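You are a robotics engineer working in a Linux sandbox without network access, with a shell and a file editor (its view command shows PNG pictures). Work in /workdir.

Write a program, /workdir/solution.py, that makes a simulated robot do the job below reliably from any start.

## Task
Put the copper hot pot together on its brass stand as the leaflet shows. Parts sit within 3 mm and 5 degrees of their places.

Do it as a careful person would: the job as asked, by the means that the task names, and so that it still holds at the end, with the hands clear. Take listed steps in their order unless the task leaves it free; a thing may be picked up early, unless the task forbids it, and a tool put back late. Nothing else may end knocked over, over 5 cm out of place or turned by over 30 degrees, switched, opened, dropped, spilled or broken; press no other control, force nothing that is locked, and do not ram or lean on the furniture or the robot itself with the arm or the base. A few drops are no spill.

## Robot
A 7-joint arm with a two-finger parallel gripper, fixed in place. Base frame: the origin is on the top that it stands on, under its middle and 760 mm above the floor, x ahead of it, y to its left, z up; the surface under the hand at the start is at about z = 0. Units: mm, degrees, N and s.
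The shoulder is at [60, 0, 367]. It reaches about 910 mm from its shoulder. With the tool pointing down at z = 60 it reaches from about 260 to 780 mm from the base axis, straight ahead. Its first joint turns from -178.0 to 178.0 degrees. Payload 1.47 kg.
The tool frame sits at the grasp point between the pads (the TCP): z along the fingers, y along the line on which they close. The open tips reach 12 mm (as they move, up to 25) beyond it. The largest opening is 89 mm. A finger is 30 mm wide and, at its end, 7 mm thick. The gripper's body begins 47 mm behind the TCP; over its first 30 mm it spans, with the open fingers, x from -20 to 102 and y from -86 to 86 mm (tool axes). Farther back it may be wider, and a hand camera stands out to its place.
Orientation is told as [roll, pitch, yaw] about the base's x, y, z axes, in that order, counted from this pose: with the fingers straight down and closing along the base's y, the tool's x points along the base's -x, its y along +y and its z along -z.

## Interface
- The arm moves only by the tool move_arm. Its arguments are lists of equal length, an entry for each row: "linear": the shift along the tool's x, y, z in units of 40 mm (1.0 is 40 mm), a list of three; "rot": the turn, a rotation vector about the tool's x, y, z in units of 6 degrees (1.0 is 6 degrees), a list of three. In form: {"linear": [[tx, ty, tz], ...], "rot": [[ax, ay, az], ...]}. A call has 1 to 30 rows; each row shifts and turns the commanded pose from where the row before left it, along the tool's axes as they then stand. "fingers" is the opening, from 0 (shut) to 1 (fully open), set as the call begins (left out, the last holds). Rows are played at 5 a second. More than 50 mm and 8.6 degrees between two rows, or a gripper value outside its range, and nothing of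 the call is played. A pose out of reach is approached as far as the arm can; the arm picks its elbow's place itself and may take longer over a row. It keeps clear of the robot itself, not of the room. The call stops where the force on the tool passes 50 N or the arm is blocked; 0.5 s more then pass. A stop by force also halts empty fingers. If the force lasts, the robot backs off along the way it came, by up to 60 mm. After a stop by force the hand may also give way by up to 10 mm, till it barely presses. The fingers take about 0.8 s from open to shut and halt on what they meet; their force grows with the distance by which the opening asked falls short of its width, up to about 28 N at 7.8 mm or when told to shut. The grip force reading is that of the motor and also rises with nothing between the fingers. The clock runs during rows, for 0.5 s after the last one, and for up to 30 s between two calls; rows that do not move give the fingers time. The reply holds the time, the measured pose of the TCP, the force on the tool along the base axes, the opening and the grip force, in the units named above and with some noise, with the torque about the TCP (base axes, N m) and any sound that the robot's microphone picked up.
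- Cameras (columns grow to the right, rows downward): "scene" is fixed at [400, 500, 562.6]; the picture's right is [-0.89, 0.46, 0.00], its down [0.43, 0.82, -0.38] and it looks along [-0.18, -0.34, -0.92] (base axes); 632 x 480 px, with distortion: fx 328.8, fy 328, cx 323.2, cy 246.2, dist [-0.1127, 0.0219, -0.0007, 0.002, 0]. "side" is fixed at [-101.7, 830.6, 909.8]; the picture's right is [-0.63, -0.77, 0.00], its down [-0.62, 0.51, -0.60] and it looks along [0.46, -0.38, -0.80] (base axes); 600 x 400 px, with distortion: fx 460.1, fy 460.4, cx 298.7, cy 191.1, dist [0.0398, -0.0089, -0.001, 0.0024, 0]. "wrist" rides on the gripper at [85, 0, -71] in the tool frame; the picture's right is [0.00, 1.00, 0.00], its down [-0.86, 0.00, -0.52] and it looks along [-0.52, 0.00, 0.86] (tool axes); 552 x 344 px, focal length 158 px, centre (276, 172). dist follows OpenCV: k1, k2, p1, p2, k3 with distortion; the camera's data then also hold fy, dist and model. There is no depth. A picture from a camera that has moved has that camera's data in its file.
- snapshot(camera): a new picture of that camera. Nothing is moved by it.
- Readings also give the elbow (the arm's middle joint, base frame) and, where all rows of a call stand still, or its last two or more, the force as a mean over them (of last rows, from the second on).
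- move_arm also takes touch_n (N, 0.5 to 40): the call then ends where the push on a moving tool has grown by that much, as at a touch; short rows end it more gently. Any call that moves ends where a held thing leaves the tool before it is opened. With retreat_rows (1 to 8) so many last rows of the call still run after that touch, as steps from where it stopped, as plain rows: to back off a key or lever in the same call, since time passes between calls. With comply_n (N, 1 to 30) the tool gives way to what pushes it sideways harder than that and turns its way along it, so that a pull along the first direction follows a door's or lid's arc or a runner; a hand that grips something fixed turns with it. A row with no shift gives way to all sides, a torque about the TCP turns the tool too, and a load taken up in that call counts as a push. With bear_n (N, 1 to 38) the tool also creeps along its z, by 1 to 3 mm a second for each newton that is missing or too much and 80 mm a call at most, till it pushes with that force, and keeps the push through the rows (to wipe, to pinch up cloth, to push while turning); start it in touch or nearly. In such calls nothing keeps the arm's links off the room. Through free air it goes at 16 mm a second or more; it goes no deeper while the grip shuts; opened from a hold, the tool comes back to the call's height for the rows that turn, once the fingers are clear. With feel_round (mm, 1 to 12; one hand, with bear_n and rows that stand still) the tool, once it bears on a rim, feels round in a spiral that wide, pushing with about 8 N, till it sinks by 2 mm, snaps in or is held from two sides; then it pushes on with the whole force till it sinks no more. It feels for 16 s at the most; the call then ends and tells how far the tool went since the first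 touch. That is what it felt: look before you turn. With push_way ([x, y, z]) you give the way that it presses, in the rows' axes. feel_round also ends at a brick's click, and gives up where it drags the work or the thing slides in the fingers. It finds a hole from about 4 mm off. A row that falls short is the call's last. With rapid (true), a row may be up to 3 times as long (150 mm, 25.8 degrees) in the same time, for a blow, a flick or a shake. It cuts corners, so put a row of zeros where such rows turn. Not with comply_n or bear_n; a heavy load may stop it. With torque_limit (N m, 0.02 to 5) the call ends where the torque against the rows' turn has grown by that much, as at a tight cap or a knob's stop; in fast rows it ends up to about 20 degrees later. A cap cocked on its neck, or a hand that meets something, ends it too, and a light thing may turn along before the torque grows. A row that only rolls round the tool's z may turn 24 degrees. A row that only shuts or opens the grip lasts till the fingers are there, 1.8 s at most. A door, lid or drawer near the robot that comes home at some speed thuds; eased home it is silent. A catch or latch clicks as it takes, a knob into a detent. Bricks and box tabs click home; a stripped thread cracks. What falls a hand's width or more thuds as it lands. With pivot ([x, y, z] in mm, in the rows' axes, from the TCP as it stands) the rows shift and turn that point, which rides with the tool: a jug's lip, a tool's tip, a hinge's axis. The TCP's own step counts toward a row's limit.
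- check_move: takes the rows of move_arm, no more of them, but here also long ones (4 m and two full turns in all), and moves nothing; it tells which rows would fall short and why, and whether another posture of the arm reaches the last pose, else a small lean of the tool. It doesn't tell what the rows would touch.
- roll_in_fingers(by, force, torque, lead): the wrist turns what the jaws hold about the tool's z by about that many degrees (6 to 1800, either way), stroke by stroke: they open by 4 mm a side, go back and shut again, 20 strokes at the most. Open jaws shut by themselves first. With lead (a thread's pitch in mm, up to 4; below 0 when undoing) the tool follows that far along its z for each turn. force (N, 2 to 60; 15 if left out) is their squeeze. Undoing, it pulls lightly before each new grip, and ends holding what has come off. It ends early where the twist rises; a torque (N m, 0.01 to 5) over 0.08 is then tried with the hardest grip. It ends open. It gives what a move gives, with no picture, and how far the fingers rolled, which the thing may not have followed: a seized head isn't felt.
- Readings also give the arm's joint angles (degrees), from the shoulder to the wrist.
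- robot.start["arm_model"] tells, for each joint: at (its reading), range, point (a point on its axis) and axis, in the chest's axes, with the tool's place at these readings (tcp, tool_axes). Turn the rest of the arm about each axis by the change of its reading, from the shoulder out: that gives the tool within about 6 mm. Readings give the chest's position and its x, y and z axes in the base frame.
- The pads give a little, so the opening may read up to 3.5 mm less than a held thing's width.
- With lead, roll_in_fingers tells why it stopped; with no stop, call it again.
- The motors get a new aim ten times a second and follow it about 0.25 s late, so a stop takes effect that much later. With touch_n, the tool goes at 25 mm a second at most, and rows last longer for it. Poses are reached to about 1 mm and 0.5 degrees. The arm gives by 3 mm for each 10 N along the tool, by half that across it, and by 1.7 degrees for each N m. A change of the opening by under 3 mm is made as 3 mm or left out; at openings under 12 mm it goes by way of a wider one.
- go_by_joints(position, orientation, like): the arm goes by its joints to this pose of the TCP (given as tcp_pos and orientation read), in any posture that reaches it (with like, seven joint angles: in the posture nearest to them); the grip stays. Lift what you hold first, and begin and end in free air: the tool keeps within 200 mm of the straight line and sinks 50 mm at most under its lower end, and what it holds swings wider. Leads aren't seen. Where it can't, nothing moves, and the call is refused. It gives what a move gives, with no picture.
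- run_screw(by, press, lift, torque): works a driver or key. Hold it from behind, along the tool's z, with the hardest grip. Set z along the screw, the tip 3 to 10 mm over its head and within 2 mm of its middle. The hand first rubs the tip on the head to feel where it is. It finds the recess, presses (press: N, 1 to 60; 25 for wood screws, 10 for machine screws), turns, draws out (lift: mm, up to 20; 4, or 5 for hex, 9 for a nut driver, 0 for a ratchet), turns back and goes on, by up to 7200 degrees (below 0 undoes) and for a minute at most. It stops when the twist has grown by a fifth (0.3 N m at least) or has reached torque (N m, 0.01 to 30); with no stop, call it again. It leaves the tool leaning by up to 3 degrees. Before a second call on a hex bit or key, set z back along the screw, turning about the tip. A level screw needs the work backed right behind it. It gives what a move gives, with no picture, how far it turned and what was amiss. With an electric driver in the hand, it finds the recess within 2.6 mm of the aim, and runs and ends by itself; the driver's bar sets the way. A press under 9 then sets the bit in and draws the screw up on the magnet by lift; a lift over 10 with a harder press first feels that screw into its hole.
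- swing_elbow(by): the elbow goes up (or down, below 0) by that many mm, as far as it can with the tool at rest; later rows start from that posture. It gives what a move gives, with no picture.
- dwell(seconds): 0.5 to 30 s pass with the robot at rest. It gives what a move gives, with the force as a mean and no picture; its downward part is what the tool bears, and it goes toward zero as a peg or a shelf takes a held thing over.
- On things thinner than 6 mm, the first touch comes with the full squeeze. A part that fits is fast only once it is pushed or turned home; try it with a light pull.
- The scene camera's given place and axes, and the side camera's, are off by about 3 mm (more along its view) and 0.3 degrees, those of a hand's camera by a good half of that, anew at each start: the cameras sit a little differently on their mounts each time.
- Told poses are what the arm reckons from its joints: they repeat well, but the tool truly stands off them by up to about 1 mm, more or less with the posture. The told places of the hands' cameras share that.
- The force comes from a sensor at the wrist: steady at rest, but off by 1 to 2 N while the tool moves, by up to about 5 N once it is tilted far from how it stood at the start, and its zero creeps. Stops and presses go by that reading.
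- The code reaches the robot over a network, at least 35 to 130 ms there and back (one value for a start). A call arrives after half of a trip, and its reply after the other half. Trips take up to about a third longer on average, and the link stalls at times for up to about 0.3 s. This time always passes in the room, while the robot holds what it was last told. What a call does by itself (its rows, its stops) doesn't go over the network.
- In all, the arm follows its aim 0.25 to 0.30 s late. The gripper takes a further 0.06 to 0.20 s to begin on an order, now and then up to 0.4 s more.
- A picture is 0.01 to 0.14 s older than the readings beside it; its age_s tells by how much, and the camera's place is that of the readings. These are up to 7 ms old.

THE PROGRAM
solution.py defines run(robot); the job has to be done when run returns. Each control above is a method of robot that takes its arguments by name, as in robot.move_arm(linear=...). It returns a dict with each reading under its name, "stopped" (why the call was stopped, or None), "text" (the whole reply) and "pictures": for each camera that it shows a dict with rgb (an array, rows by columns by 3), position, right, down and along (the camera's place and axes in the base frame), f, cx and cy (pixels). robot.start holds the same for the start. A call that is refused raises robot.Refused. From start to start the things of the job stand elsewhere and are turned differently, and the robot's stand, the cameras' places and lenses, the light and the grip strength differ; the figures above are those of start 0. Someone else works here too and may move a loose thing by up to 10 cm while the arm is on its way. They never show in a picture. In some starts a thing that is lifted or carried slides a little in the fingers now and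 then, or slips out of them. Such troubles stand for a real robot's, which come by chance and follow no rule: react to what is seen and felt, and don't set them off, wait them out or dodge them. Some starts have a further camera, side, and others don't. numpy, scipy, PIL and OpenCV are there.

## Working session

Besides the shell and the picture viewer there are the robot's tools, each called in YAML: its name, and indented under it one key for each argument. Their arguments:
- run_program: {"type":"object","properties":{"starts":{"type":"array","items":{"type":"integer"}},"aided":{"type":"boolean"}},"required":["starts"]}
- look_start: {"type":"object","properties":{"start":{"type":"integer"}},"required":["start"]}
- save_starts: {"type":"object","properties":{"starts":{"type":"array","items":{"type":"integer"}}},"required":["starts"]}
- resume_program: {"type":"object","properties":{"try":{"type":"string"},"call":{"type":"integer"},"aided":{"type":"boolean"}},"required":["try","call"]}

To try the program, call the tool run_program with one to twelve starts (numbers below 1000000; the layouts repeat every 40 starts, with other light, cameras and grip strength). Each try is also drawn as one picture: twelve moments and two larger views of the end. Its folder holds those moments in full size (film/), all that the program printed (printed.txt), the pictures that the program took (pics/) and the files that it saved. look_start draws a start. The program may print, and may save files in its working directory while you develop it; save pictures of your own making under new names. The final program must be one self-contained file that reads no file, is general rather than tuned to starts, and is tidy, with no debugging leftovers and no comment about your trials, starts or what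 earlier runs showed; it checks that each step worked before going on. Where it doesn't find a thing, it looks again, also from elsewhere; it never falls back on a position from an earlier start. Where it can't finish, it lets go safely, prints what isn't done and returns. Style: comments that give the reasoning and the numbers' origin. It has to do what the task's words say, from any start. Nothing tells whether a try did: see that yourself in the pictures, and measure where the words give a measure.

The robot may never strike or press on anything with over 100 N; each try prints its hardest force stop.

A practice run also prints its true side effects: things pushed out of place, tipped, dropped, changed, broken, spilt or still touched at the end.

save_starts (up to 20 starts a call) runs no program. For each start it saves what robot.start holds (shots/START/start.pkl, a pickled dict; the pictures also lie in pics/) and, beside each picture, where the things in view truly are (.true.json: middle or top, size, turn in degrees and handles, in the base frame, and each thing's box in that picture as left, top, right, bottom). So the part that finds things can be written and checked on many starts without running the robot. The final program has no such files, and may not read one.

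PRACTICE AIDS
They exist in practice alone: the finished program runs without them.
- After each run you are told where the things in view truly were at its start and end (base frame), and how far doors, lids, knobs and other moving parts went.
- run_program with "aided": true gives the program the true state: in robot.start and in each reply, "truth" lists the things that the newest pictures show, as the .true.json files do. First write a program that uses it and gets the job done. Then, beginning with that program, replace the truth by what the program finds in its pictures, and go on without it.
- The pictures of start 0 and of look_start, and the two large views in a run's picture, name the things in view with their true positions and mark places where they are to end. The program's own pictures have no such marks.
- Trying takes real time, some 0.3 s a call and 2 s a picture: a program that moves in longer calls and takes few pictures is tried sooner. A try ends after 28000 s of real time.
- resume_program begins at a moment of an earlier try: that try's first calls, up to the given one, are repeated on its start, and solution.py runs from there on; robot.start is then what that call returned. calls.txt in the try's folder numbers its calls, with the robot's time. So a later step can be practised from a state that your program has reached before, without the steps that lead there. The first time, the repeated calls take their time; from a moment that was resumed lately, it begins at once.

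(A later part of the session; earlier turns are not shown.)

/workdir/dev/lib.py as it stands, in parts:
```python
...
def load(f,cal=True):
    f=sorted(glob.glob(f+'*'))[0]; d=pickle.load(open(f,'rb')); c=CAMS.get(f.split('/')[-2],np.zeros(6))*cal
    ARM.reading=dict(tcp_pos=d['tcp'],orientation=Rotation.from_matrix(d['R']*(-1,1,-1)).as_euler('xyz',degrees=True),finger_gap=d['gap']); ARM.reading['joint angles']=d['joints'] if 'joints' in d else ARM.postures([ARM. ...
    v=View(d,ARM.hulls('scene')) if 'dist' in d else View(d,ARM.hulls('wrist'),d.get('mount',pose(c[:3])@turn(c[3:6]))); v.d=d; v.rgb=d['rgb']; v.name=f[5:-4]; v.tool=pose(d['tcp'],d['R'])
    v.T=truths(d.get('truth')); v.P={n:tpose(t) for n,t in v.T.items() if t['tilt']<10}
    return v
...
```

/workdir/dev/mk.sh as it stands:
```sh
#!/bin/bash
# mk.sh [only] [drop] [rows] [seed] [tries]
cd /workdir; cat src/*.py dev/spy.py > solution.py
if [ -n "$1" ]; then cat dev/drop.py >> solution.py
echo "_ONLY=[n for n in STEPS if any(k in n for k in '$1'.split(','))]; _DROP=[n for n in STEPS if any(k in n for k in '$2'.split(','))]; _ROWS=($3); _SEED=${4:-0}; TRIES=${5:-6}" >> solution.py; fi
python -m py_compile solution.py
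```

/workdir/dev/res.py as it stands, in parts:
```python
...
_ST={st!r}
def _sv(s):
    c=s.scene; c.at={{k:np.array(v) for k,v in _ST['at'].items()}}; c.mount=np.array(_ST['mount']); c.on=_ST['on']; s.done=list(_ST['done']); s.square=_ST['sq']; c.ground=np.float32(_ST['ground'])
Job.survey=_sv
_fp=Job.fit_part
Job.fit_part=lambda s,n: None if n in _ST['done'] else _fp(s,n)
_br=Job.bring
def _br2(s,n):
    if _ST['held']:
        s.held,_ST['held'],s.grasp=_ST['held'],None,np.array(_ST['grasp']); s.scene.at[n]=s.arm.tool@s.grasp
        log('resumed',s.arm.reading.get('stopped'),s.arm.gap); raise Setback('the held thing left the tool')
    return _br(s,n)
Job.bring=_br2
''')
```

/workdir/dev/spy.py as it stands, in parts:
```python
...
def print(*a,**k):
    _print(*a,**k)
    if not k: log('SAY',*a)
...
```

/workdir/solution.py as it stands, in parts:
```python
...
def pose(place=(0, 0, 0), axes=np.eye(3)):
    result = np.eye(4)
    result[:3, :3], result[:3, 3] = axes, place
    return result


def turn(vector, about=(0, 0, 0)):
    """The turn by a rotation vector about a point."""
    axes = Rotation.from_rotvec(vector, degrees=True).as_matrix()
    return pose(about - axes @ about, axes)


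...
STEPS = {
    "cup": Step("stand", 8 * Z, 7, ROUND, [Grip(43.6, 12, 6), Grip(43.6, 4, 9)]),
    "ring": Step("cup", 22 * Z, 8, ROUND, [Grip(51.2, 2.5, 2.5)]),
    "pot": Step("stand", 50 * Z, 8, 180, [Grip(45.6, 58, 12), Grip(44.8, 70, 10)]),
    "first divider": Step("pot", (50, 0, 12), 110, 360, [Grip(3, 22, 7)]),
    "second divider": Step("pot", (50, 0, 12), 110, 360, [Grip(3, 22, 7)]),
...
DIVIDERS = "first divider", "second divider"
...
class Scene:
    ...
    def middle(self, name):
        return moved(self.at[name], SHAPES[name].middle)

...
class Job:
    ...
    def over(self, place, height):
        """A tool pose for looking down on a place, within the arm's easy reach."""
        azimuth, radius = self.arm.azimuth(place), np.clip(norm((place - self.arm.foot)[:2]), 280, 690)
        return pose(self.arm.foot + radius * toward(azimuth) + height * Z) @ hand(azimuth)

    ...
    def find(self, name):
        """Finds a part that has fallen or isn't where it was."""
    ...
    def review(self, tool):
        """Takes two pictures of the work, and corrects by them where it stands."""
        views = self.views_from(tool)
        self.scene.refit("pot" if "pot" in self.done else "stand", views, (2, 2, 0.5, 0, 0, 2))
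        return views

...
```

```bash
cd /workdir && sed -n 55,210p src/h_job.py
```

```text
        """A tool pose for looking down on a place, within the arm's easy reach."""
        azimuth, radius = self.arm.azimuth(place), np.clip(norm((place - self.arm.foot)[:2]), 280, 690)
        return pose(self.arm.foot + radius * toward(azimuth) + height * Z) @ hand(azimuth)

    # Finding things

    def sweep(self, radius, azimuths):
        """Pictures of the whole table."""
        arm, views = self.arm, []
        self.go(raised(arm.tool, max(HIGH - arm.tool[2, 3], 0)))
        for azimuth in sorted(azimuths, reverse=bool(arm.azimuth(arm.tool[:3, 3]) > np.mean(azimuths))):
            arm.swing_to(pose(arm.foot + radius * toward(azimuth) + HIGH * Z) @ hand(azimuth, 15))
            views.append(self.scene.look())
        return views + [self.scene.look("scene")]

    def survey(self):
        """Finds every thing; what one sweep misses is sought from a nearer and a farther one."""
        arm, scene, views = self.arm, self.scene, []
        missing = ["leaflet", "stand", "pot", "lid", "rack", "cup", "flue", "cap", "ring"]  # what hides most first
        found = collections.defaultdict(list)
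        # The cameras' mounts aren't measured yet, so a small part may match only faintly. Such a match
        # counts once the other sweeps show no better; every part is seen from close before it is taken.
        for radius, azimuths, enough in ((460, range(-65, 80, 45), 0.5), (380, range(-80, 90, 40), SEEN),
                                         (560, range(-70, 100, 40), THERE)):
            views = self.sweep(radius, azimuths)
            for name in list(missing):
                found[name].append(scene.search_table(name, views, arm.foot, 900))
                merit, at = best_of(found[name])
                if merit > enough:
                    scene.at[name] = at
                    missing.remove(name)
            if not missing:
                break
        else:
            raise Stuck("not found: " + ", ".join(missing))
        for name in DIVIDERS:  # too thin to see from here; they are looked at before they are taken
            scene.at[name], scene.on[name] = scene.free_slots(name)[0], "rack"
        scene.mark_ground()
        self.square = edge_heading(views, scene.at["stand"][:3, 3], heading(scene.at["leaflet"][:, 0]))
        self.rise()
        self.calibrate()

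    def calibrate(self):
        """Takes the pictures for Scene.calibrate; anew, if someone moves the stand meanwhile."""
        scene = self.scene
        for _ in range(3):
            before, views = scene.at["stand"], []
            for height, roll in (220, 0), (110, -85), (110, 85), (110, 0):
                self.travel(self.over(scene.middle("stand"), height) @ turn(roll * Z))
                views.append(scene.look())
            scene.refresh(views[-1])
            if apart(scene.at["stand"], before) < 8:
                return scene.calibrate(views)
        raise Stuck("the stand doesn't stay in one place")

    def sightings(self, name):
        """Lists of (quality, pose) for a lost part, each from a wider or slower search than the last."""
        scene, shape, last = self.scene, SHAPES[name], self.scene.middle(name)

        def look_round(place):
            return self.views_from(self.over(place, place[2] + shape.bound + 70), (-135, -45, 45, 135))

        def confirmed(*found):  # a faint match is judged by pictures from all round it
            merit, at = best_of(found)
            if THERE < merit < SURE:
                close = [view.without(scene.others(name)) for view in look_round(moved(at, shape.middle))]
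                merit, at = scene.best_fit(name, close, [at], scene.others(name), (4, 4, 1, 1, 1, 8))
            return [(merit, at)] if merit and scene.can_rest(name, at) else []

        rests = [] if name in DIVIDERS else list(FALLS[name].rests)  # steel has no colour to go by
        views = look_round(last)
        scene.refresh(views[-1], name)
        # A divider that slips as it is lifted drops back into the rack, while the hand goes on for up to a
        # second, or 110 mm. An empty slot's dark line looks much like its edge, so the fingers decide.
        for slot in scene.free_slots(name):
            if norm(slot[:2, 3] - last[:2]) < 110 and norm(turn_between(slot, scene.at[name])) < 90:
                if self.feel_for(name, slot):
                    yield [(1, slot)]
        # It may have come straight down: into its place, or as it was.
        expected = [seat for seat in self.seats(name) if norm(seat[:2, 3] - last[:2]) < 40]
        expected += [scene.at[name]] if scene.can_rest(name, scene.at[name]) else []
        found = [scene.best_fit(name, views, [at], scene.others(name), (1.5, 1.5, 0.5, 0, 0, 1.5)) for at in expected]
        yield [(merit + SEEN - THERE, at) for merit, at in found] + confirmed(  # where it is expected, less is enough
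            *[scene.search_table(name, views, last, 300, rest) for rest in rests])
        for askew in False, True:
            yield confirmed(scene.search_fallen(name, views, last, askew))
        if rests:
            self.rise()
            views = self.sweep(480, range(-70, 100, 40))
            self.rise()
            yield confirmed(*[scene.search_table(name, views, last, 900, rest) for rest in rests])
        places = last * (1, 1, 0) + 190 * toward(np.arange(0, 360, 60))
        for place in places[scene.outside(places) < 100]:
            yield confirmed(scene.search_fallen(name, look_round(place), place, False))

    def find(self, name):
        """Finds a part that has fallen or isn't where it was."""
        scene, found = self.scene, []
        skin = moved(scene.at[name], SHAPES[name].skin)
        scene.at[name] = raised(scene.at[name], min((scene.skyline(name, within=0)(skin) - skin[:, 2]).max(), 0))
        for enough in SEEN, (SEEN + THERE) / 2:  # the second round asks less, as steel may mirror the table
            for search, more in enumerate(self.sightings(name)):
                found += more
                merit, at = max([match for match in found if match[0] > enough], default=(0, None),
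                                key=lambda match: match[0] - apart(match[1], scene.at[name]) / 3000)  # near ones first
                if merit > (SURE if search < 2 else enough):  # a weak match only counts once all near by is tried
                    scene.at[name] = at
                    scene.on.pop(name, None)
                    if any(apart(at, slot) < 6 for slot in scene.free_slots(name)):
                        scene.on[name] = "rack"
                    return
        raise Stuck(f"the {name} is nowhere to be seen")

    # Putting a part in its place

    def seats(self, name):
        """The poses in which a part is in its place."""
        step, at = STEPS[name], self.scene.at
        # The leaflet shows the handles toward the reader and away, and the dividers and knobs across.
        base = pose(at[step.base][:3, 3]) @ turn((heading(at["pot"][:, 0]) if step.base == "pot" else self.square) * Z)
        if name not in DIVIDERS:
            return [base @ pose(step.seat)]
        slots = [base @ turn(angle * Z) @ pose(step.seat) for angle in (0, 180)]
        return [slot for slot in slots if all(apart(slot, at[other]) > 20 for other in self.done if other in DIVIDERS)]

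    def seat_like(self, name, like):
        """Of the poses in which a part is in its place, the nearest to this one."""
        seat, period = min(self.seats(name), key=lambda seat: apart(seat, like)), STEPS[name].period
        if SHAPES[name].round:
            return unspun(seat, like)
        return seat @ turn(period * round(heading((inverse(seat) @ like)[:, 0]) / period) * Z)

    def seated(self, name):
        """Whether a part is within the task's 3 mm, and half its 5 degrees, as the pot's and lid's errors add up."""
        at = self.scene.at[name]
        seat = self.seat_like(name, at)
        return apart(at, seat) < 3 and norm(turn_between(at, seat)) < 2.5

    def take(self, name, move):
        """Grips a part. Tells False, and leaves it, if it has moved since the grip was chosen."""
        arm, scene, planned = self.arm, self.scene, self.scene.at[name]
        arm.fingers(move.width + SPARE)
        lying = tilt(planned) > FALLEN
        views = self.views_from(self.over(scene.middle(name), 90) if lying else raised(planned @ move.hold, 65))
        scene.refresh(views[-1])
        if apart(scene.at[name], planned) > SPARE / 2:
            return False
        if name in scene.on:  # the rack's edges are plainer than a divider's, which can only shift along its slot
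            # One that has dropped back may be cocked, with an end on the rack's top, 12 mm over the slot's floor.
            cocked = [planned @ pose((15 * end, 0, 7)) @ turn(-20 * end * Y, DIVIDER.middle) for end in (1, -1)]
            seen = (scene.refit("rack", views, (12, 12, 1, 0, 0, 8))
                    and scene.refit(name, views, (2, 0.3, 0.3, 0, 0, 0.3), (4, 2, 6, 5, 10, 3), axes=planned[:3, :3],
                                    margin=0.07, elsewhere=cocked))
        else:
            seen = scene.refit(name, views, (12, 12, 1, 0, 0, 8), (12, 12, 6, 12, 12, 12))
        if not seen:
```

```bash
cd /workdir; md5sum solution.py; python - <<'E'
L=[l.split() for l in open('runs/041_start341/calls.txt')]
s=''
for l in L:
    if l[3]=='snapshot': s+=f" [{l[0]}@{float(l[1]):.0f}]"
print(s)
E
ls runs/041_start341/pics | grep png | wc -l; ls runs/041_start341/pics | tail -4; cat runs/041_start341/pics/$(ls runs/041_start341/pics | grep json | tail -1)
```

```text
bc4159f136c9be71be514d00b0d8bd43  solution.py
 [4@7] [7@10] [10@12] [13@17] [14@17] [18@51] [21@55] [24@58] [27@61] [30@64] [31@64] [36@74] [38@78] [40@84] [42@88] [45@94] [47@100] [51@107] [53@110] [55@113] [61@126] [63@132] [66@140] [69@148] [73@156] [75@158] [77@162] [83@175] [85@181] [88@188] [91@194] [95@207] [97@209] [99@214] [105@225] [107@231] [111@242] [113@248] [117@255] [119@257] [121@262] [129@288] [131@295] [134@301] [137@308] [142@317] [144@319] [146@323] [155@355] [157@361] [160@368] [162@373] [166@382] [168@384] [174@396] [177@405] [180@413] [182@417] [184@425] [187@432] [190@442] [192@448] [196@456] [198@458] [201@465] [207@481] [210@488] [213@500] [216@507] [220@516] [222@518] [224@522] [230@535] [232@541] [237@554] [240@561] [245@570] [247@572] [252@582] [256@592] [258@599] [261@603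] [263@612] [265@617] [269@629] [272@636] [277@645] [279@646] [284@656] [288@667] [290@673] [293@677] [295@686] [297@691] [300@701] [303@708] [308@717] [310@719] [315@729] [319@740] [321@746] [324@751] [326@762] [329@771] [331@777] [333@780] [335@797] [338@806] [340@810] [342@813] [344@847] [347@856] [349@862] [351@866] [353@871] [355@877] [360@901] [364@911] [366@918] [368@922] [370@933] [373@942] [375@948] [377@952] [379@969] [382@978] [384@984] [386@987] [388@1023] [391@1032] [393@1038] [395@1042] [397@1048] [400@1054] [405@1079] [409@1089] [411@1095] [414@1100] [416@1112] [419@1121] [421@1127] [423@1131] [425@1149] [428@1160] [430@1163] [432@1167] [434@1201] [437@1212] [439@1217] [441@1221] [443@1227] [445@1233] [450@1257] [453@1266] [455@1272] [458@1277] [460@1289] [463@1298] [465@1301] [467@1305] [469@1322] [472@1331] [474@1335] [476@1339] [478@1372] [481@1381] [483@1387] [485@1391] [487@1397] [490@1405] [495@1429] [498@1438] [500@1442] [502@1446] [504@1456] [507@1465] [509@1471] [512@1476] [514@1494] [517@1503] [519@1507] [521@1511] [523@1544] [526@1553] [528@1559] [531@1564] [533@1570] [535@1576] [540@1600] [543@1609] [545@1615] [547@1619] [549@1631] [552@1640] [554@1646] [557@1651] [559@1670] [562@1679] [564@1683] [566@1687] [568@1721] [571@1730] [573@1734] [575@1738] [578@1742] [581@1749] [586@1773] [589@1782] [591@1789] [594@1793] [596@1806] [599@1815] [601@1821] [604@1826] [606@1846] [609@1855] [611@1861] [614@1866] [616@1902] [619@1911] [621@1918] [624@1923] [627@1930] [630@1937] [635@1960] [638@1969] [640@1975] [642@1979] [644@1991] [647@2000] [649@2006] [652@2011] [654@2031] [657@2040] [659@2046] [662@2051] [664@2087] [667@2096] [669@2102] [672@2107] [675@2115] [678@2121] [683@2145] [686@2154] [688@2160] [691@2165] [693@2177] [696@2186] [698@2192] [701@2197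] [703@2216] [706@2225] [708@2229] [710@2233] [712@2267] [715@2276] [717@2282] [720@2287] [722@2293] [725@2300] [730@2324] [733@2333] [735@2336] [737@2340] [739@2350] [742@2359] [744@2363] [746@2367] [748@2384] [751@2394] [753@2398] [755@2401] [757@2435] [760@2445] [762@2450] [765@2455] [768@2463] [771@2470] [776@2493] [779@2502] [781@2508] [784@2513] [786@2526] [789@2535] [791@2541] [793@2545] [795@2564] [798@2573] [800@2577] [802@2581] [804@2614] [807@2624] [809@2629] [812@2635] [814@2641] [817@2648] [822@2672] [825@2681] [827@2685] [829@2689] [831@2698] [834@2707] [836@2713] [839@2718] [841@2737] [844@2748] [846@2754] [849@2759] [851@2795] [854@2804] [856@2810] [859@2815] [862@2822] [865@2829] [870@2853] [873@2862] [875@2868] [878@2872] [881@2886] [884@2895] [886@2901] [889@2906] [891@2925] [894@2935] [896@2940] [899@2945] [901@2982] [904@2991] [906@2997] [909@3002] [912@3009] [915@3016] [920@3039] [923@3048] [925@3054] [928@3059] [930@3070] [933@3080] [935@3086] [938@3090] [940@3109] [943@3118] [945@3124] [948@3129] [951@3166] [954@3176] [956@3182] [959@3186] [961@3192] [964@3199] [969@3223] [972@3232] [974@3236] [976@3239] [978@3249] [981@3259] [983@3265] [986@3270] [988@3289] [991@3298] [993@3304] [996@3309] [998@3345] [1001@3354] [1003@3360] [1006@3365] [1008@3371] [1011@3378] [1016@3402] [1019@3412] [1021@3418] [1024@3422] [1026@3434] [1029@3444] [1031@3450] [1034@3454] [1036@3473] [1039@3482] [1041@3488] [1044@3493] [1046@3529] [1049@3539] [1051@3545] [1054@3550] [1057@3557] [1060@3564] [1065@3587] [1068@3596] [1070@3602] [1073@3608] [1076@3621] [1079@3630] [1081@3633] [1083@3637] [1085@3652] [1088@3661] [1090@3667] [1093@3672] [1095@3708] [1098@3718] [1100@3723] [1103@3728] [1105@3734] [1108@3741]
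407
996_wrist.json
996_wrist.png
999_wrist.json
999_wrist.png
{"position": [554.4, 71.5, 250.6], "right": [-0.497, -0.8677, 0.0006], "down": [-0.7432, 0.426, 0.5159], "along": [-0.4479, 0.2561, -0.8567], "f": 157.5, "cx": 276.0, "cy": 172.0, "age_s": 0.043}
```

```bash
cd /workdir && cat src/f_scene.py | sed -n 1,60p; grep -n "STEPS = " -A22 src/c_things.py
```

```text
# --------------------------------------------------------- where things are

SURE = 0.65  # a quality that no false match comes near
SEEN = 0.42  # the least that counts as a sighting
THERE = 0.3  # the least that confirms a thing where it is expected; an empty place gives up to 0.2


def best_of(matches):
    """The best of some pairs of a quality and a pose."""
    return max([(0, None), *matches], key=lambda match: match[0])


class Scene:
    """Every thing's pose, kept up to date from pictures."""

    def __init__(self, arm):
        self.arm, self.mount = arm, pose()
        self.at = {"pedestal": pose()}
        self.on = {}  # what a part sits in, where it doesn't stand on the table

    def look(self, camera="wrist"):
        picture = self.arm.robot.snapshot(camera=camera)["pictures"][camera]
        return View(picture, self.arm.hulls(camera), self.mount if camera == "wrist" else pose())

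    def others(self, *names):
        return [(SHAPES[name], at) for name, at in self.at.items() if name not in names]

    def middle(self, name):
        return moved(self.at[name], SHAPES[name].middle)

    def bottom(self, name):
        return self.bottom(self.on[name]) if name in self.on else name

    def move(self, name, to):
        """Gives a thing a new pose; what sits in it goes along."""
        for part in [part for part, base in self.on.items() if base == name]:
            self.move(part, to @ inverse(self.at[name]) @ self.at[part])
        self.at[name] = to

    def free_slots(self, name):
        """A divider's poses in the rack's slots, which are 48 mm apart; first with the cut corner clockwise."""
        slots = [self.at["rack"] @ turn(angle * Z) @ pose((0, y, 6)) for y in (24, -24) for angle in (0, 180)]
        taken = [at for shape, at in self.others(name) if shape is DIVIDER]
        return [slot for slot in slots if name in DIVIDERS and all(apart(slot, at) > 20 for at in taken)]

    def refit(self, name, views, *slacks, axes=np.eye(3), margin=0.1, elsewhere=()):
        """Corrects a thing's pose, and tells whether the pictures show it there.

        A later, wider slack is only used where it suits the pictures better by the margin, and
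        one of the poses listed as elsewhere only where it beats the last slack by twice that.
        """
        shape, others = SHAPES[name], self.others(name)
        fits = [fit(shape, self.at[name], views, others, slack, axes) for slack in slacks]
        fits += [fit(shape, at, views, others, slacks[-1], axes) for at in elsewhere]
        if shape.fittings and len(views) > 1:
            fits = [fit(shape, face(shape, at, views, others), views, others, (0.5, 0.5, 0, 0, 0, 3)) for at in fits]
        merits = np.array([quality(shape, at, views, others) for at in fits])
        best = (merits - margin * np.r_[:len(slacks), [len(slacks) + 1] * len(elsewhere)]).argmax()
        if merits[best] > THERE:
            self.move(name, unspun(fits[best], self.at[name]) if shape.round else fits[best])
57:STEPS = {
58-    "cup": Step("stand", 8 * Z, 7, ROUND, [Grip(43.6, 12, 6), Grip(43.6, 4, 9)]),
59-    "ring": Step("cup", 22 * Z, 8, ROUND, [Grip(51.2, 2.5, 2.5)]),
60-    "pot": Step("stand", 50 * Z, 8, 180, [Grip(45.6, 58, 12), Grip(44.8, 70, 10)]),
61-    "first divider": Step("pot", (50, 0, 12), 110, 360, [Grip(3, 22, 7)]),
62-    "second divider": Step("pot", (50, 0, 12), 110, 360, [Grip(3, 22, 7)]),
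63-    "lid": Step("pot", 54.5 * Z, 37, 180, [Grip(53, 25.5, 4)]),
64-    "flue": Step("pot", 100 * Z, 12, ROUND, [Grip(43.7, 14, 15), Grip(41.5, 34, 10)]),
65-    "cap": Step("flue", 58 * Z, 8, ROUND, [Grip(16, 16, 4), Grip(42, 3, 2)]),
66-}
67-DIVIDERS = "first divider", "second divider"
68-
69-
70-def across(width, height, spins=ANY):
71-    """Ways to pinch a part across its axis, each as the width and a frame whose y is the line of closing."""
72-    return [(width, turn(spin * Z) @ pose(height * Z)) for spin in spins]
73-
74-
75-def endwise(height):
76-    """Ways to pinch a part by its top and its underside."""
77-    return [(height, pose(height / 2 * Z) @ turn(side * X)) for side in (90, -90)]
78-
79-
```

```bash
cd /workdir && python - <<'E'
import pickle
cap=pickle.load(open('/tmp/cap341.pkl','rb'))[0].round(5).tolist()
open('dev/res341.py','w').write(f'''
def _sv(s):
    c=s.scene
    P=lambda x,y,z,a: pose((x,y,z))@turn(a*Z)
    x,y=530,41
    c.at.update(stand=P(x,y,0,0),pot=P(x+1,y+1,50,130),lid=P(x+1,y+2,104.5,129),flue=P(x+1,y+1,150,0),rack=P(540,239,0,131),leaflet=P(374,-269,0,131),cap=np.array({cap}))
    c.on=dict(pot='stand',lid='pot',flue='pot'); s.square=130
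    c.ground=cv2.convexHull(np.float32([(200,184),(356,380),(590,270),(810,-48),(640,-230),(500,-330),(200,-330)]))
    s.done=[n for n in STEPS if n!='cap']
    for n,a in zip(DIVIDERS,(0,180)): c.at[n]=c.at['pot']@turn(a*Z)@pose((50,0,12)); c.on[n]='pot'
    s.find('cap'); s.review(s.over(c.middle('stand'),110))
Job.survey=_sv
_fp=Job.fit_part
Job.fit_part=lambda s,n: None if n!='cap' else _fp(s,n)
TRIES=8
''')
E
bash dev/mk.sh; cat dev/res341.py >> solution.py; python -m py_compile solution.py
```

```text
(no output)
```

resume_program:
  try: "041_start341"
  call: 324
  aided: true

```text
start 341: the program ran to its end; ended at 1494 s after 263 calls; force stops 0; side effects: none; picture: runs/042_start341/film.png
truly, at the start (base frame, mm): steel fuel cup middle [669.0, 129.0, 15.0], turned -105.0 degrees; black flame ring middle [787.0, -48.0, 10.0], turned -63.0 degrees; copper chimney pot middle [640.0, -159.0, 56.0], turned 39.0 degrees; steel divider middle [558.0, 255.0, 27.0], turned -48.0 degrees; steel divider middle [522.0, 223.0, 27.0], turned 132.0 degrees; copper ring lid middle [277.0, 184.0, 19.0], turned 118.0 degrees; brass flue middle [415.0, 266.0, 33.0], turned 134.0 degrees; damper cap middle [356.0, 351.0, 15.0], turned 139.0 degrees; divider rack middle [540.0, 239.0, 9.0], turned 132.0 degrees; brass burner stand middle [530.0, 41.0, 29.0], turned 130.0 degrees
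truly, at the end (base frame, mm): steel fuel cup middle [531.0, 41.0, 23.0], turned -110.0 degrees; black flame ring middle [531.0, 42.0, 40.0], turned -56.0 degrees; copper chimney pot middle [531.0, 42.0, 106.0], turned 130.0 degrees; steel divider middle [563.0, 3.0, 83.0], turned -50.0 degrees; steel divider middle [498.0, 81.0, 83.0], turned 130.0 degrees; copper ring lid middle [531.0, 43.0, 123.0], turned 129.0 degrees; brass flue middle [530.0, 42.0, 183.0], turned 117.0 degrees; damper cap middle [530.0, 43.0, 223.0], turned 49.0 degrees; brass burner stand middle [530.0, 41.0, 29.0], turned 130.0 degrees; divider rack middle [540.0, 239.0, 9.0], turned 131.0 degrees; leaflet middle [374.0, -269.0, 133.0], turned 131.0 degrees
The hot pot is put together.
```

```bash
cd /workdir; grep -v "search\|refit" runs/042_start341/log.txt | cut -c1-260
```

```text
[015 t884 c36] FIND cap [475.3 124.1  22.3] yaw 2.1 tilt 130.1 true-bel [ 1.1  1.3 -2.2] tilt 124 yaw -47 cpu 69
[017 t895 c40] right cap inf False
[017 t895 c40] drag cap -12.0 (np.float64(20.0), array([-57.9,  68.9,   0. ]))
[033 t1072 c94] FIND cap [414.3 192.1  23.7] yaw 31.1 tilt 124.4 true-bel [0.6 0.5 0.3] tilt 124 yaw -55 cpu 58
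[033 t1072 c94] right cap 37.7 (np.float64(3.0), np.float64(3.0), [[-15.0, 12.0, -80.0], [-1.0, 22.0, -7.0]], '[418.5 283.9  22.5] yaw -43.9 tilt 124.4')
[036 t1104 c105] take cap True q 0.57 gap 41.5 [-0.2, 0.5, 0.3]
[036 t1104 c105]   grasp [ 7.   0.  10.5] true-bel [-0.3 -0.2  0.4] tilt 124 yaw -51
[036 t1112 c109] lower cap 1.3 [-0.4, -0.1, 0.8] True gap 41.5 off [1.1 0.5]
[052 t1270 c159] FIND cap [409.3 292.2  22.2] yaw -24.6 tilt 124.5 true-bel [-0.1  1.1 -1.2] tilt 124 yaw -162 cpu 58
[052 t1270 c159] right cap 32.6 (np.float64(3.0), np.float64(3.0), [[-4.0, 21.0, -22.0], [0.0, 21.0, 1.0]], '[420.  267.2  22.5] yaw -54.6 tilt 124.5')
[055 t1301 c172] take cap True q 0.45 gap 41.2 [0.2, 0.1, 0.4]
[055 t1301 c172]   grasp [ 7.1  1.5 10.3] true-bel [-0.8 -1.  -0.4] tilt 124 yaw -162
[055 t1307 c176] lower cap 0.3 [-0.2, 0.2, 0.8] True gap 41.2 off [0.7 0.2]
[063 t1363 c199] FIND cap [419.7 269.3  22.9] yaw -55.1 tilt 124.5 true-bel [ 0.5  1.3 -0.5] tilt 124 yaw 169 cpu 6
[063 t1363 c199] right cap 21.2 (np.float64(42.0), np.float64(28.0), [[3.0, -63.0, 1.0], [-0.0, 54.0, 0.0]], '[343.6 283.7  11.9] yaw -45.0 tilt 55.0')
[066 t1395 c215] take cap True q 0.41 gap 41.2 [-3.6, -0.8, -0.9]
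[066 t1395 c215]   grasp [ 8.3  1.4 17.4] true-bel [ 1.3 -0.7 -0.6] tilt 124 yaw 168
[066 t1410 c224] lower cap 0.3 [2.0, 0.1, 0.9] True gap 41.2 off [0.1 0. ]
[070 t1441 c239] FIND cap [346.4 289.4   0. ] yaw 0.1 tilt 0.0 true-bel [ 0.6 -0.6 -0.2] tilt 0 yaw 81 cpu 3
[070 t1441 c239] move cap 0.0 16 ('lean 0', [0.0, -5.0], '[531.  42. 208.] yaw -35.0 tilt 0.0')
[074 t1466 c251] take cap True q 0.54 gap 15.9 [0.0, -0.1, 0.5]
[074 t1466 c251]   grasp [ 0.3  1.1 40.9] true-bel [-1.5 -0.9  0.4] tilt 0 yaw 81
[075 t1472 c253] HOVER cap true-bel [-2.3 -1.2  0.3] tilt 0 yaw 48
[075 t1477 c255] lower cap 0.5 [0.2, -0.1, 0.7] True gap 15.9 off [0.5 0.1]
[077 t1489 c261] CHECK cap True [-1.2  1.5  0.3] [ 0.  0. -0.] true-bel [ 0.5 -0.1  0.1] tilt 0 yaw 49 -35.0
[077 t1489 c261] SAY The hot pot is put together.
[077 t1494 c263] cpu 218.05911508900002
```

View /workdir/runs/042_start341/film.png

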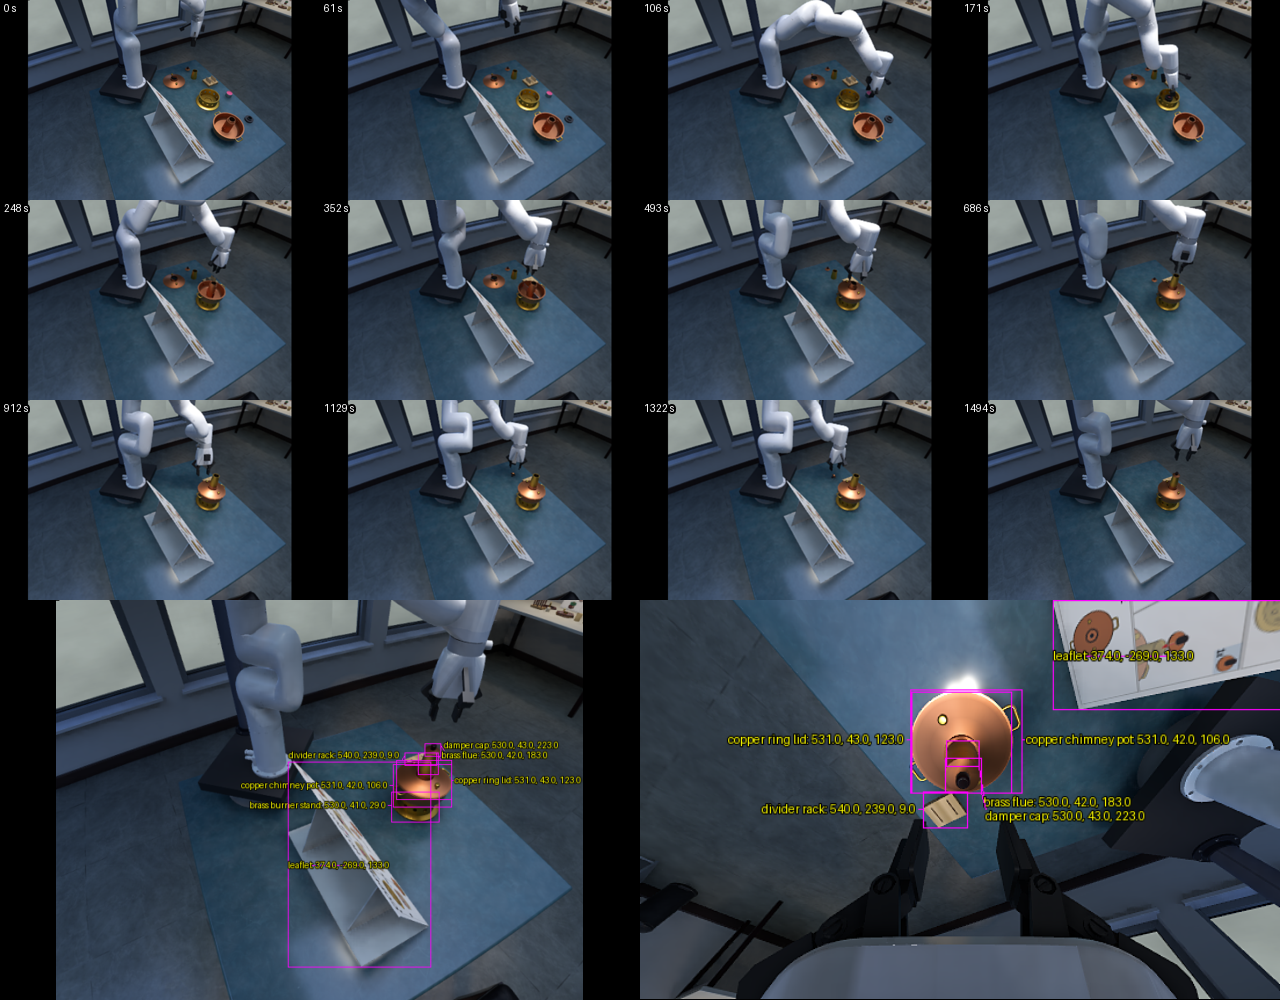

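```bash
cd /workdir && bash dev/mk.sh "pot,divider,flue,cap" "divider,flue,cap" "4,9" 5 12 && tail -1 solution.py
```

```text
_ONLY=[n for n in STEPS if any(k in n for k in 'pot,divider,flue,cap'.split(','))]; _DROP=[n for n in STEPS if any(k in n for k in 'divider,flue,cap'.split(','))]; _ROWS=(4,9); _SEED=5; TRIES=12
```

run_program:
  starts: [1,5,12,21,27,34]
  aided: true

```text
start 1: the program ran to its end; ended at 1388 s after 510 calls; force stops 0; side effects: none; picture: runs/043_start1/film.png
truly, at the start (base frame, mm): steel fuel cup middle [601.0, -106.0, 15.0], turned 38.0 degrees; black flame ring middle [712.0, 56.0, 10.0], turned -97.0 degrees; copper chimney pot middle [796.0, -154.0, 56.0], turned -128.0 degrees; steel divider middle [563.0, 248.0, 27.0], turned -73.0 degrees; steel divider middle [517.0, 234.0, 27.0], turned 107.0 degrees; copper ring lid middle [311.0, 202.0, 19.0], turned 154.0 degrees; brass flue middle [600.0, 160.0, 33.0], turned -116.0 degrees; damper cap middle [433.0, 414.0, 15.0], turned -163.0 degrees; brass burner stand middle [530.0, 41.0, 29.0], turned 130.0 degrees; leaflet middle [385.0, -239.0, 133.0], turned 138.0 degrees; divider rack middle [540.0, 241.0, 9.0], turned 107.0 degrees
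truly, at the end (base frame, mm): steel fuel cup middle [601.0, -106.0, 15.0], turned 38.0 degrees; black flame ring middle [712.0, 56.0, 10.0], turned -97.0 degrees; copper chimney pot middle [531.0, 42.0, 106.0], turned -50.0 degrees; steel divider middle [499.0, 80.0, 83.0], turned 130.0 degrees; steel divider middle [564.0, 3.0, 83.0], turned -49.0 degrees; copper ring lid middle [311.0, 202.0, 19.0], turned 154.0 degrees; brass flue middle [532.0, 41.0, 183.0], turned 17.0 degrees; damper cap middle [532.0, 42.0, 223.0], turned -168.0 degrees; brass burner stand middle [530.0, 41.0, 29.0], turned 130.0 degrees; divider rack middle [539.0, 240.0, 9.0], turned 107.0 degrees; leaflet middle [385.0, -239.0, 133.0], turned 138.0 degrees
Setback with the first divider: the held thing left the tool.
Setback with the second divider: the held thing left the tool.
Setback with the flue: the held thing left the tool.
Setback with the cap: the held thing left the tool.
The hot pot is put together.

start 5: the program ran to its end; ended at 3237 s after 898 calls; force stops 0; side effects: hp flue on the floor; picture: runs/043_start5/film.png
truly, at the start (base frame, mm): steel fuel cup middle [691.0, 89.0, 15.0], turned -31.0 degrees; black flame ring middle [745.0, 10.0, 10.0], turned -52.0 degrees; copper chimney pot middle [739.0, -189.0, 56.0], turned -50.0 degrees; steel divider middle [526.0, 233.0, 27.0], turned -45.0 degrees; steel divider middle [492.0, 199.0, 27.0], turned 135.0 degrees; copper ring lid middle [320.0, 274.0, 19.0], turned -114.0 degrees; brass flue middle [620.0, 184.0, 33.0], turned -106.0 degrees; damper cap middle [438.0, 404.0, 15.0], turned 154.0 degrees; brass burner stand middle [530.0, 41.0, 29.0], turned 130.0 degrees; divider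 rack middle [509.0, 216.0, 9.0], turned 135.0 degrees; leaflet middle [318.0, -257.0, 133.0], turned 127.0 degrees
truly, at the end (base frame, mm): steel fuel cup middle [691.0, 89.0, 15.0], turned -31.0 degrees; black flame ring middle [745.0, 10.0, 10.0], turned -52.0 degrees; copper chimney pot middle [531.0, 41.0, 106.0], turned -50.0 degrees; steel divider middle [585.0, 92.0, 25.0], turned 12.0 degrees; steel divider middle [566.0, 160.0, 2.0], turned -43.0 degrees; copper ring lid middle [320.0, 274.0, 19.0], turned -114.0 degrees; brass flue middle [712.0, 581.0, -738.0], turned -25.0 degrees; damper cap middle [438.0, 404.0, 15.0], turned 154.0 degrees; brass burner stand middle [530.0, 41.0, 29.0], turned 130.0 degrees; divider rack middle [508.0, 215.0, 9.0], turned 135.0 degrees
Setback with the first divider: the held thing left the tool.
Setback with the first divider: the first divider isn't where it was.
Setback with the first divider: the hand can't get at the first divider.
Setback with the first divider: the hand can't get at the first divider.
Setback with the first divider: the hand can't get at the first divider.
Setback with the first divider: the hand can't get at the first divider.
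Setback with the first divider: the hand can't get at the first divider.
Setback with the first divider: the hand can't get at the first divider.
Setback with the first divider: the hand can't get at the first divider.
Setback with the first divider: the hand can't get at the first divider.
FAILED the first divider isn't in its place after 12 tries
Setback with the second divider: the held thing left the tool.
Setback with the second divider: the second divider isn't between the fingers.
FAILED the second divider is nowhere to be seen
Setback with the flue: the held thing left the tool.
FAILED the flue is nowhere to be seen
The hot pot is put together.

start 12: the program ran to its end; ended at 2135 s after 875 calls; force stops 0; side effects: none; picture: runs/043_start12/film.png
truly, at the start (base frame, mm): steel fuel cup middle [680.0, 228.0, 15.0], turned 61.0 degrees; black flame ring middle [746.0, 152.0, 10.0], turned 58.0 degrees; copper chimney pot middle [749.0, -109.0, 56.0], turned 93.0 degrees; steel divider middle [579.0, 272.0, 27.0], turned -62.0 degrees; steel divider middle [537.0, 249.0, 27.0], turned 118.0 degrees; copper ring lid middle [331.0, 290.0, 19.0], turned 126.0 degrees; brass flue middle [494.0, 358.0, 33.0], turned 23.0 degrees; damper cap middle [411.0, 461.0, 15.0], turned 104.0 degrees; divider rack middle [558.0, 260.0, 9.0], turned 118.0 degrees
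truly, at the end (base frame, mm): steel fuel cup middle [683.0, 229.0, 15.0], turned 59.0 degrees; black flame ring middle [746.0, 152.0, 10.0], turned 58.0 degrees; copper chimney pot middle [601.0, 113.0, 106.0], turned 130.0 degrees; steel divider middle [666.0, 175.0, 5.0], turned 137.0 degrees; steel divider middle [536.0, 245.0, 30.0], turned 125.0 degrees; copper ring lid middle [331.0, 290.0, 19.0], turned 126.0 degrees; brass flue middle [601.0, 112.0, 183.0], turned 70.0 degrees; damper cap middle [600.0, 112.0, 223.0], turned 58.0 degrees; brass burner stand middle [601.0, 112.0, 29.0], turned 130.0 degrees; divider rack middle [555.0, 257.0, 9.0], turned 117.0 degrees
Setback with the first divider: the held thing left the tool.
Setback with the first divider: the first divider isn't where it was.
Setback with the first divider: the first divider isn't where it was.
Setback with the first divider: the first divider isn't where it was.
Setback with the first divider: the first divider isn't where it was.
Setback with the first divider: the first divider isn't where it was.
Setback with the first divider: the first divider isn't where it was.
Setback with the first divider: the first divider isn't where it was.
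Setback with the first divider: the first divider isn't where it was.
Setback with the first divider: the first divider isn't where it was.
Setback with the first divider: the first divider isn't where it was.
Setback with the first divider: the first divider isn't where it was.
FAILED the first divider isn't in its place after 12 tries
Setback with the second divider: the held thing left the tool.
Setback with the second divider: the hand can't get at the second divider.
Setback with the second divider: the hand can't get at the second divider.
Setback with the second divider: the hand can't get at the second divider.
Setback with the second divider: the hand can't get at the second divider.
Setback with the second divider: the hand can't get at the second divider.
Setback with the second divider: the hand can't get at the second divider.
Setback with the second divider: the hand can't get at the second divider.
Setback with the second divider: the hand can't get at the second divider.
Setback with the second divider: the hand can't get at the second divider.
Setback with the second divider: the hand can't get at the second divider.
Setback with the second divider: the hand can't get at the second divider.
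FAILED the second divider isn't in its place after 12 tries
Setback with the flue: the held thing left the tool.
Setback with the flue: the arm fell short.
Setback with the cap: the held thing left the tool.
The hot pot is put together.

start 21: the program ran to its end; ended at 1289 s after 482 calls; force stops 0; side effects: none; picture: runs/043_start21/film.png
truly, at the start (base frame, mm): steel fuel cup middle [669.0, 129.0, 15.0], turned -105.0 degrees; black flame ring middle [787.0, -48.0, 10.0], turned -63.0 degrees; copper chimney pot middle [640.0, -159.0, 56.0], turned 39.0 degrees; steel divider middle [558.0, 255.0, 27.0], turned -48.0 degrees; steel divider middle [522.0, 223.0, 27.0], turned 132.0 degrees; copper ring lid middle [277.0, 184.0, 19.0], turned 118.0 degrees; brass flue middle [415.0, 266.0, 33.0], turned 134.0 degrees; damper cap middle [356.0, 351.0, 15.0], turned 139.0 degrees; divider rack middle [540.0, 239.0, 9.0], turned 132.0 degrees; brass burner stand middle [530.0, 41.0, 29.0], turned 130.0 degrees
truly, at the end (base frame, mm): steel fuel cup middle [670.0, 127.0, 15.0], turned -106.0 degrees; black flame ring middle [787.0, -48.0, 10.0], turned -63.0 degrees; copper chimney pot middle [531.0, 41.0, 106.0], turned 130.0 degrees; steel divider middle [500.0, 79.0, 83.0], turned 130.0 degrees; steel divider middle [564.0, 2.0, 83.0], turned -50.0 degrees; copper ring lid middle [277.0, 184.0, 19.0], turned 118.0 degrees; brass flue middle [531.0, 40.0, 183.0], turned 121.0 degrees; damper cap middle [532.0, 40.0, 223.0], turned 109.0 degrees; brass burner stand middle [530.0, 41.0, 29.0], turned 130.0 degrees; divider rack middle [539.0, 238.0, 9.0], turned 131.0 degrees; leaflet middle [374.0, -269.0, 133.0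], turned 131.0 degrees
The pot has moved by 58 mm.
The pot has slid by 2 mm in the fingers.
Setback with the first divider: the held thing left the tool.
Setback with the first divider: the held thing left the tool.
Setback with the first divider: the held thing left the tool.
Setback with the first divider: the held thing left the tool.
Setback with the second divider: the held thing left the tool.
Setback with the flue: the held thing left the tool.
Setback with the cap: the held thing left the tool.
The hot pot is put together.

start 27: the program ran to its end; ended at 2357 s after 800 calls; force stops 0; side effects: none; picture: runs/043_start27/film.png
truly, at the start (base frame, mm): steel fuel cup middle [604.0, 101.0, 15.0], turned 106.0 degrees; black flame ring middle [707.0, -59.0, 10.0], turned -128.0 degrees; copper chimney pot middle [601.0, -176.0, 56.0], turned 141.0 degrees; steel divider middle [520.0, 202.0, 27.0], turned -41.0 degrees; steel divider middle [489.0, 166.0, 27.0], turned 139.0 degrees; copper ring lid middle [271.0, 171.0, 19.0], turned 159.0 degrees; brass flue middle [245.0, 371.0, 33.0], turned -50.0 degrees; damper cap middle [426.0, 263.0, 15.0], turned -174.0 degrees; leaflet middle [328.0, -283.0, 133.0], turned 125.0 degrees; brass burner stand middle [460.0, 41.0, 29.0], turned 130.0 degrees
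truly, at the end (base frame, mm): steel fuel cup middle [604.0, 101.0, 15.0], turned 106.0 degrees; black flame ring middle [707.0, -59.0, 10.0], turned -128.0 degrees; copper chimney pot middle [459.0, 41.0, 106.0], turned 130.0 degrees; steel divider middle [427.0, 79.0, 83.0], turned 130.0 degrees; steel divider middle [491.0, 3.0, 83.0], turned -50.0 degrees; copper ring lid middle [271.0, 171.0, 19.0], turned 159.0 degrees; brass flue middle [460.0, 41.0, 183.0], turned 93.0 degrees; damper cap middle [460.0, 42.0, 223.0], turned -161.0 degrees; brass burner stand middle [460.0, 41.0, 29.0], turned 130.0 degrees; divider rack middle [513.0, 187.0, 9.0], turned 139.0 degrees; leaflet middle [324.0, -286.0, 133.0], turned 126.0 degrees
Setback with the first divider: the held thing left the tool.
Setback with the second divider: the held thing left the tool.
Setback with the second divider: the held thing left the tool.
Setback with the flue: the held thing left the tool.
Setback with the flue: the held thing left the tool.
Setback with the cap: the held thing left the tool.
The hot pot is put together.

start 34: the program ran to its end; ended at 1169 s after 454 calls; force stops 0; side effects: none; picture: runs/043_start34/film.png
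truly, at the start (base frame, mm): steel fuel cup middle [754.0, -41.0, 15.0], turned 118.0 degrees; black flame ring middle [843.0, -125.0, 10.0], turned -166.0 degrees; copper chimney pot middle [686.0, -219.0, 56.0], turned 30.0 degrees; steel divider middle [568.0, 253.0, 27.0], turned -51.0 degrees; steel divider middle [530.0, 223.0, 27.0], turned 129.0 degrees; copper ring lid middle [308.0, 189.0, 19.0], turned 93.0 degrees; brass flue middle [474.0, 342.0, 33.0], turned -145.0 degrees; damper cap middle [392.0, 360.0, 15.0], turned -47.0 degrees; divider rack middle [549.0, 238.0, 9.0], turned 129.0 degrees
truly, at the end (base frame, mm): steel fuel cup middle [754.0, -41.0, 15.0], turned 118.0 degrees; black flame ring middle [843.0, -125.0, 10.0], turned -166.0 degrees; copper chimney pot middle [530.0, 42.0, 106.0], turned 130.0 degrees; steel divider middle [498.0, 81.0, 83.0], turned 130.0 degrees; steel divider middle [562.0, 3.0, 83.0], turned -50.0 degrees; copper ring lid middle [308.0, 189.0, 19.0], turned 93.0 degrees; brass flue middle [531.0, 42.0, 183.0], turned -126.0 degrees; damper cap middle [530.0, 43.0, 223.0], turned -85.0 degrees; brass burner stand middle [530.0, 41.0, 29.0], turned 130.0 degrees; divider rack middle [549.0, 237.0, 9.0], turned 129.0 degrees
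The pot has slid by 1 mm in the fingers.
Setback with the first divider: the held thing left the tool.
Setback with the second divider: the held thing left the tool.
Setback with the flue: the held thing left the tool.
Setback with the flue: the arm fell short.
Setback with the cap: the held thing left the tool.
The hot pot is put together.
```

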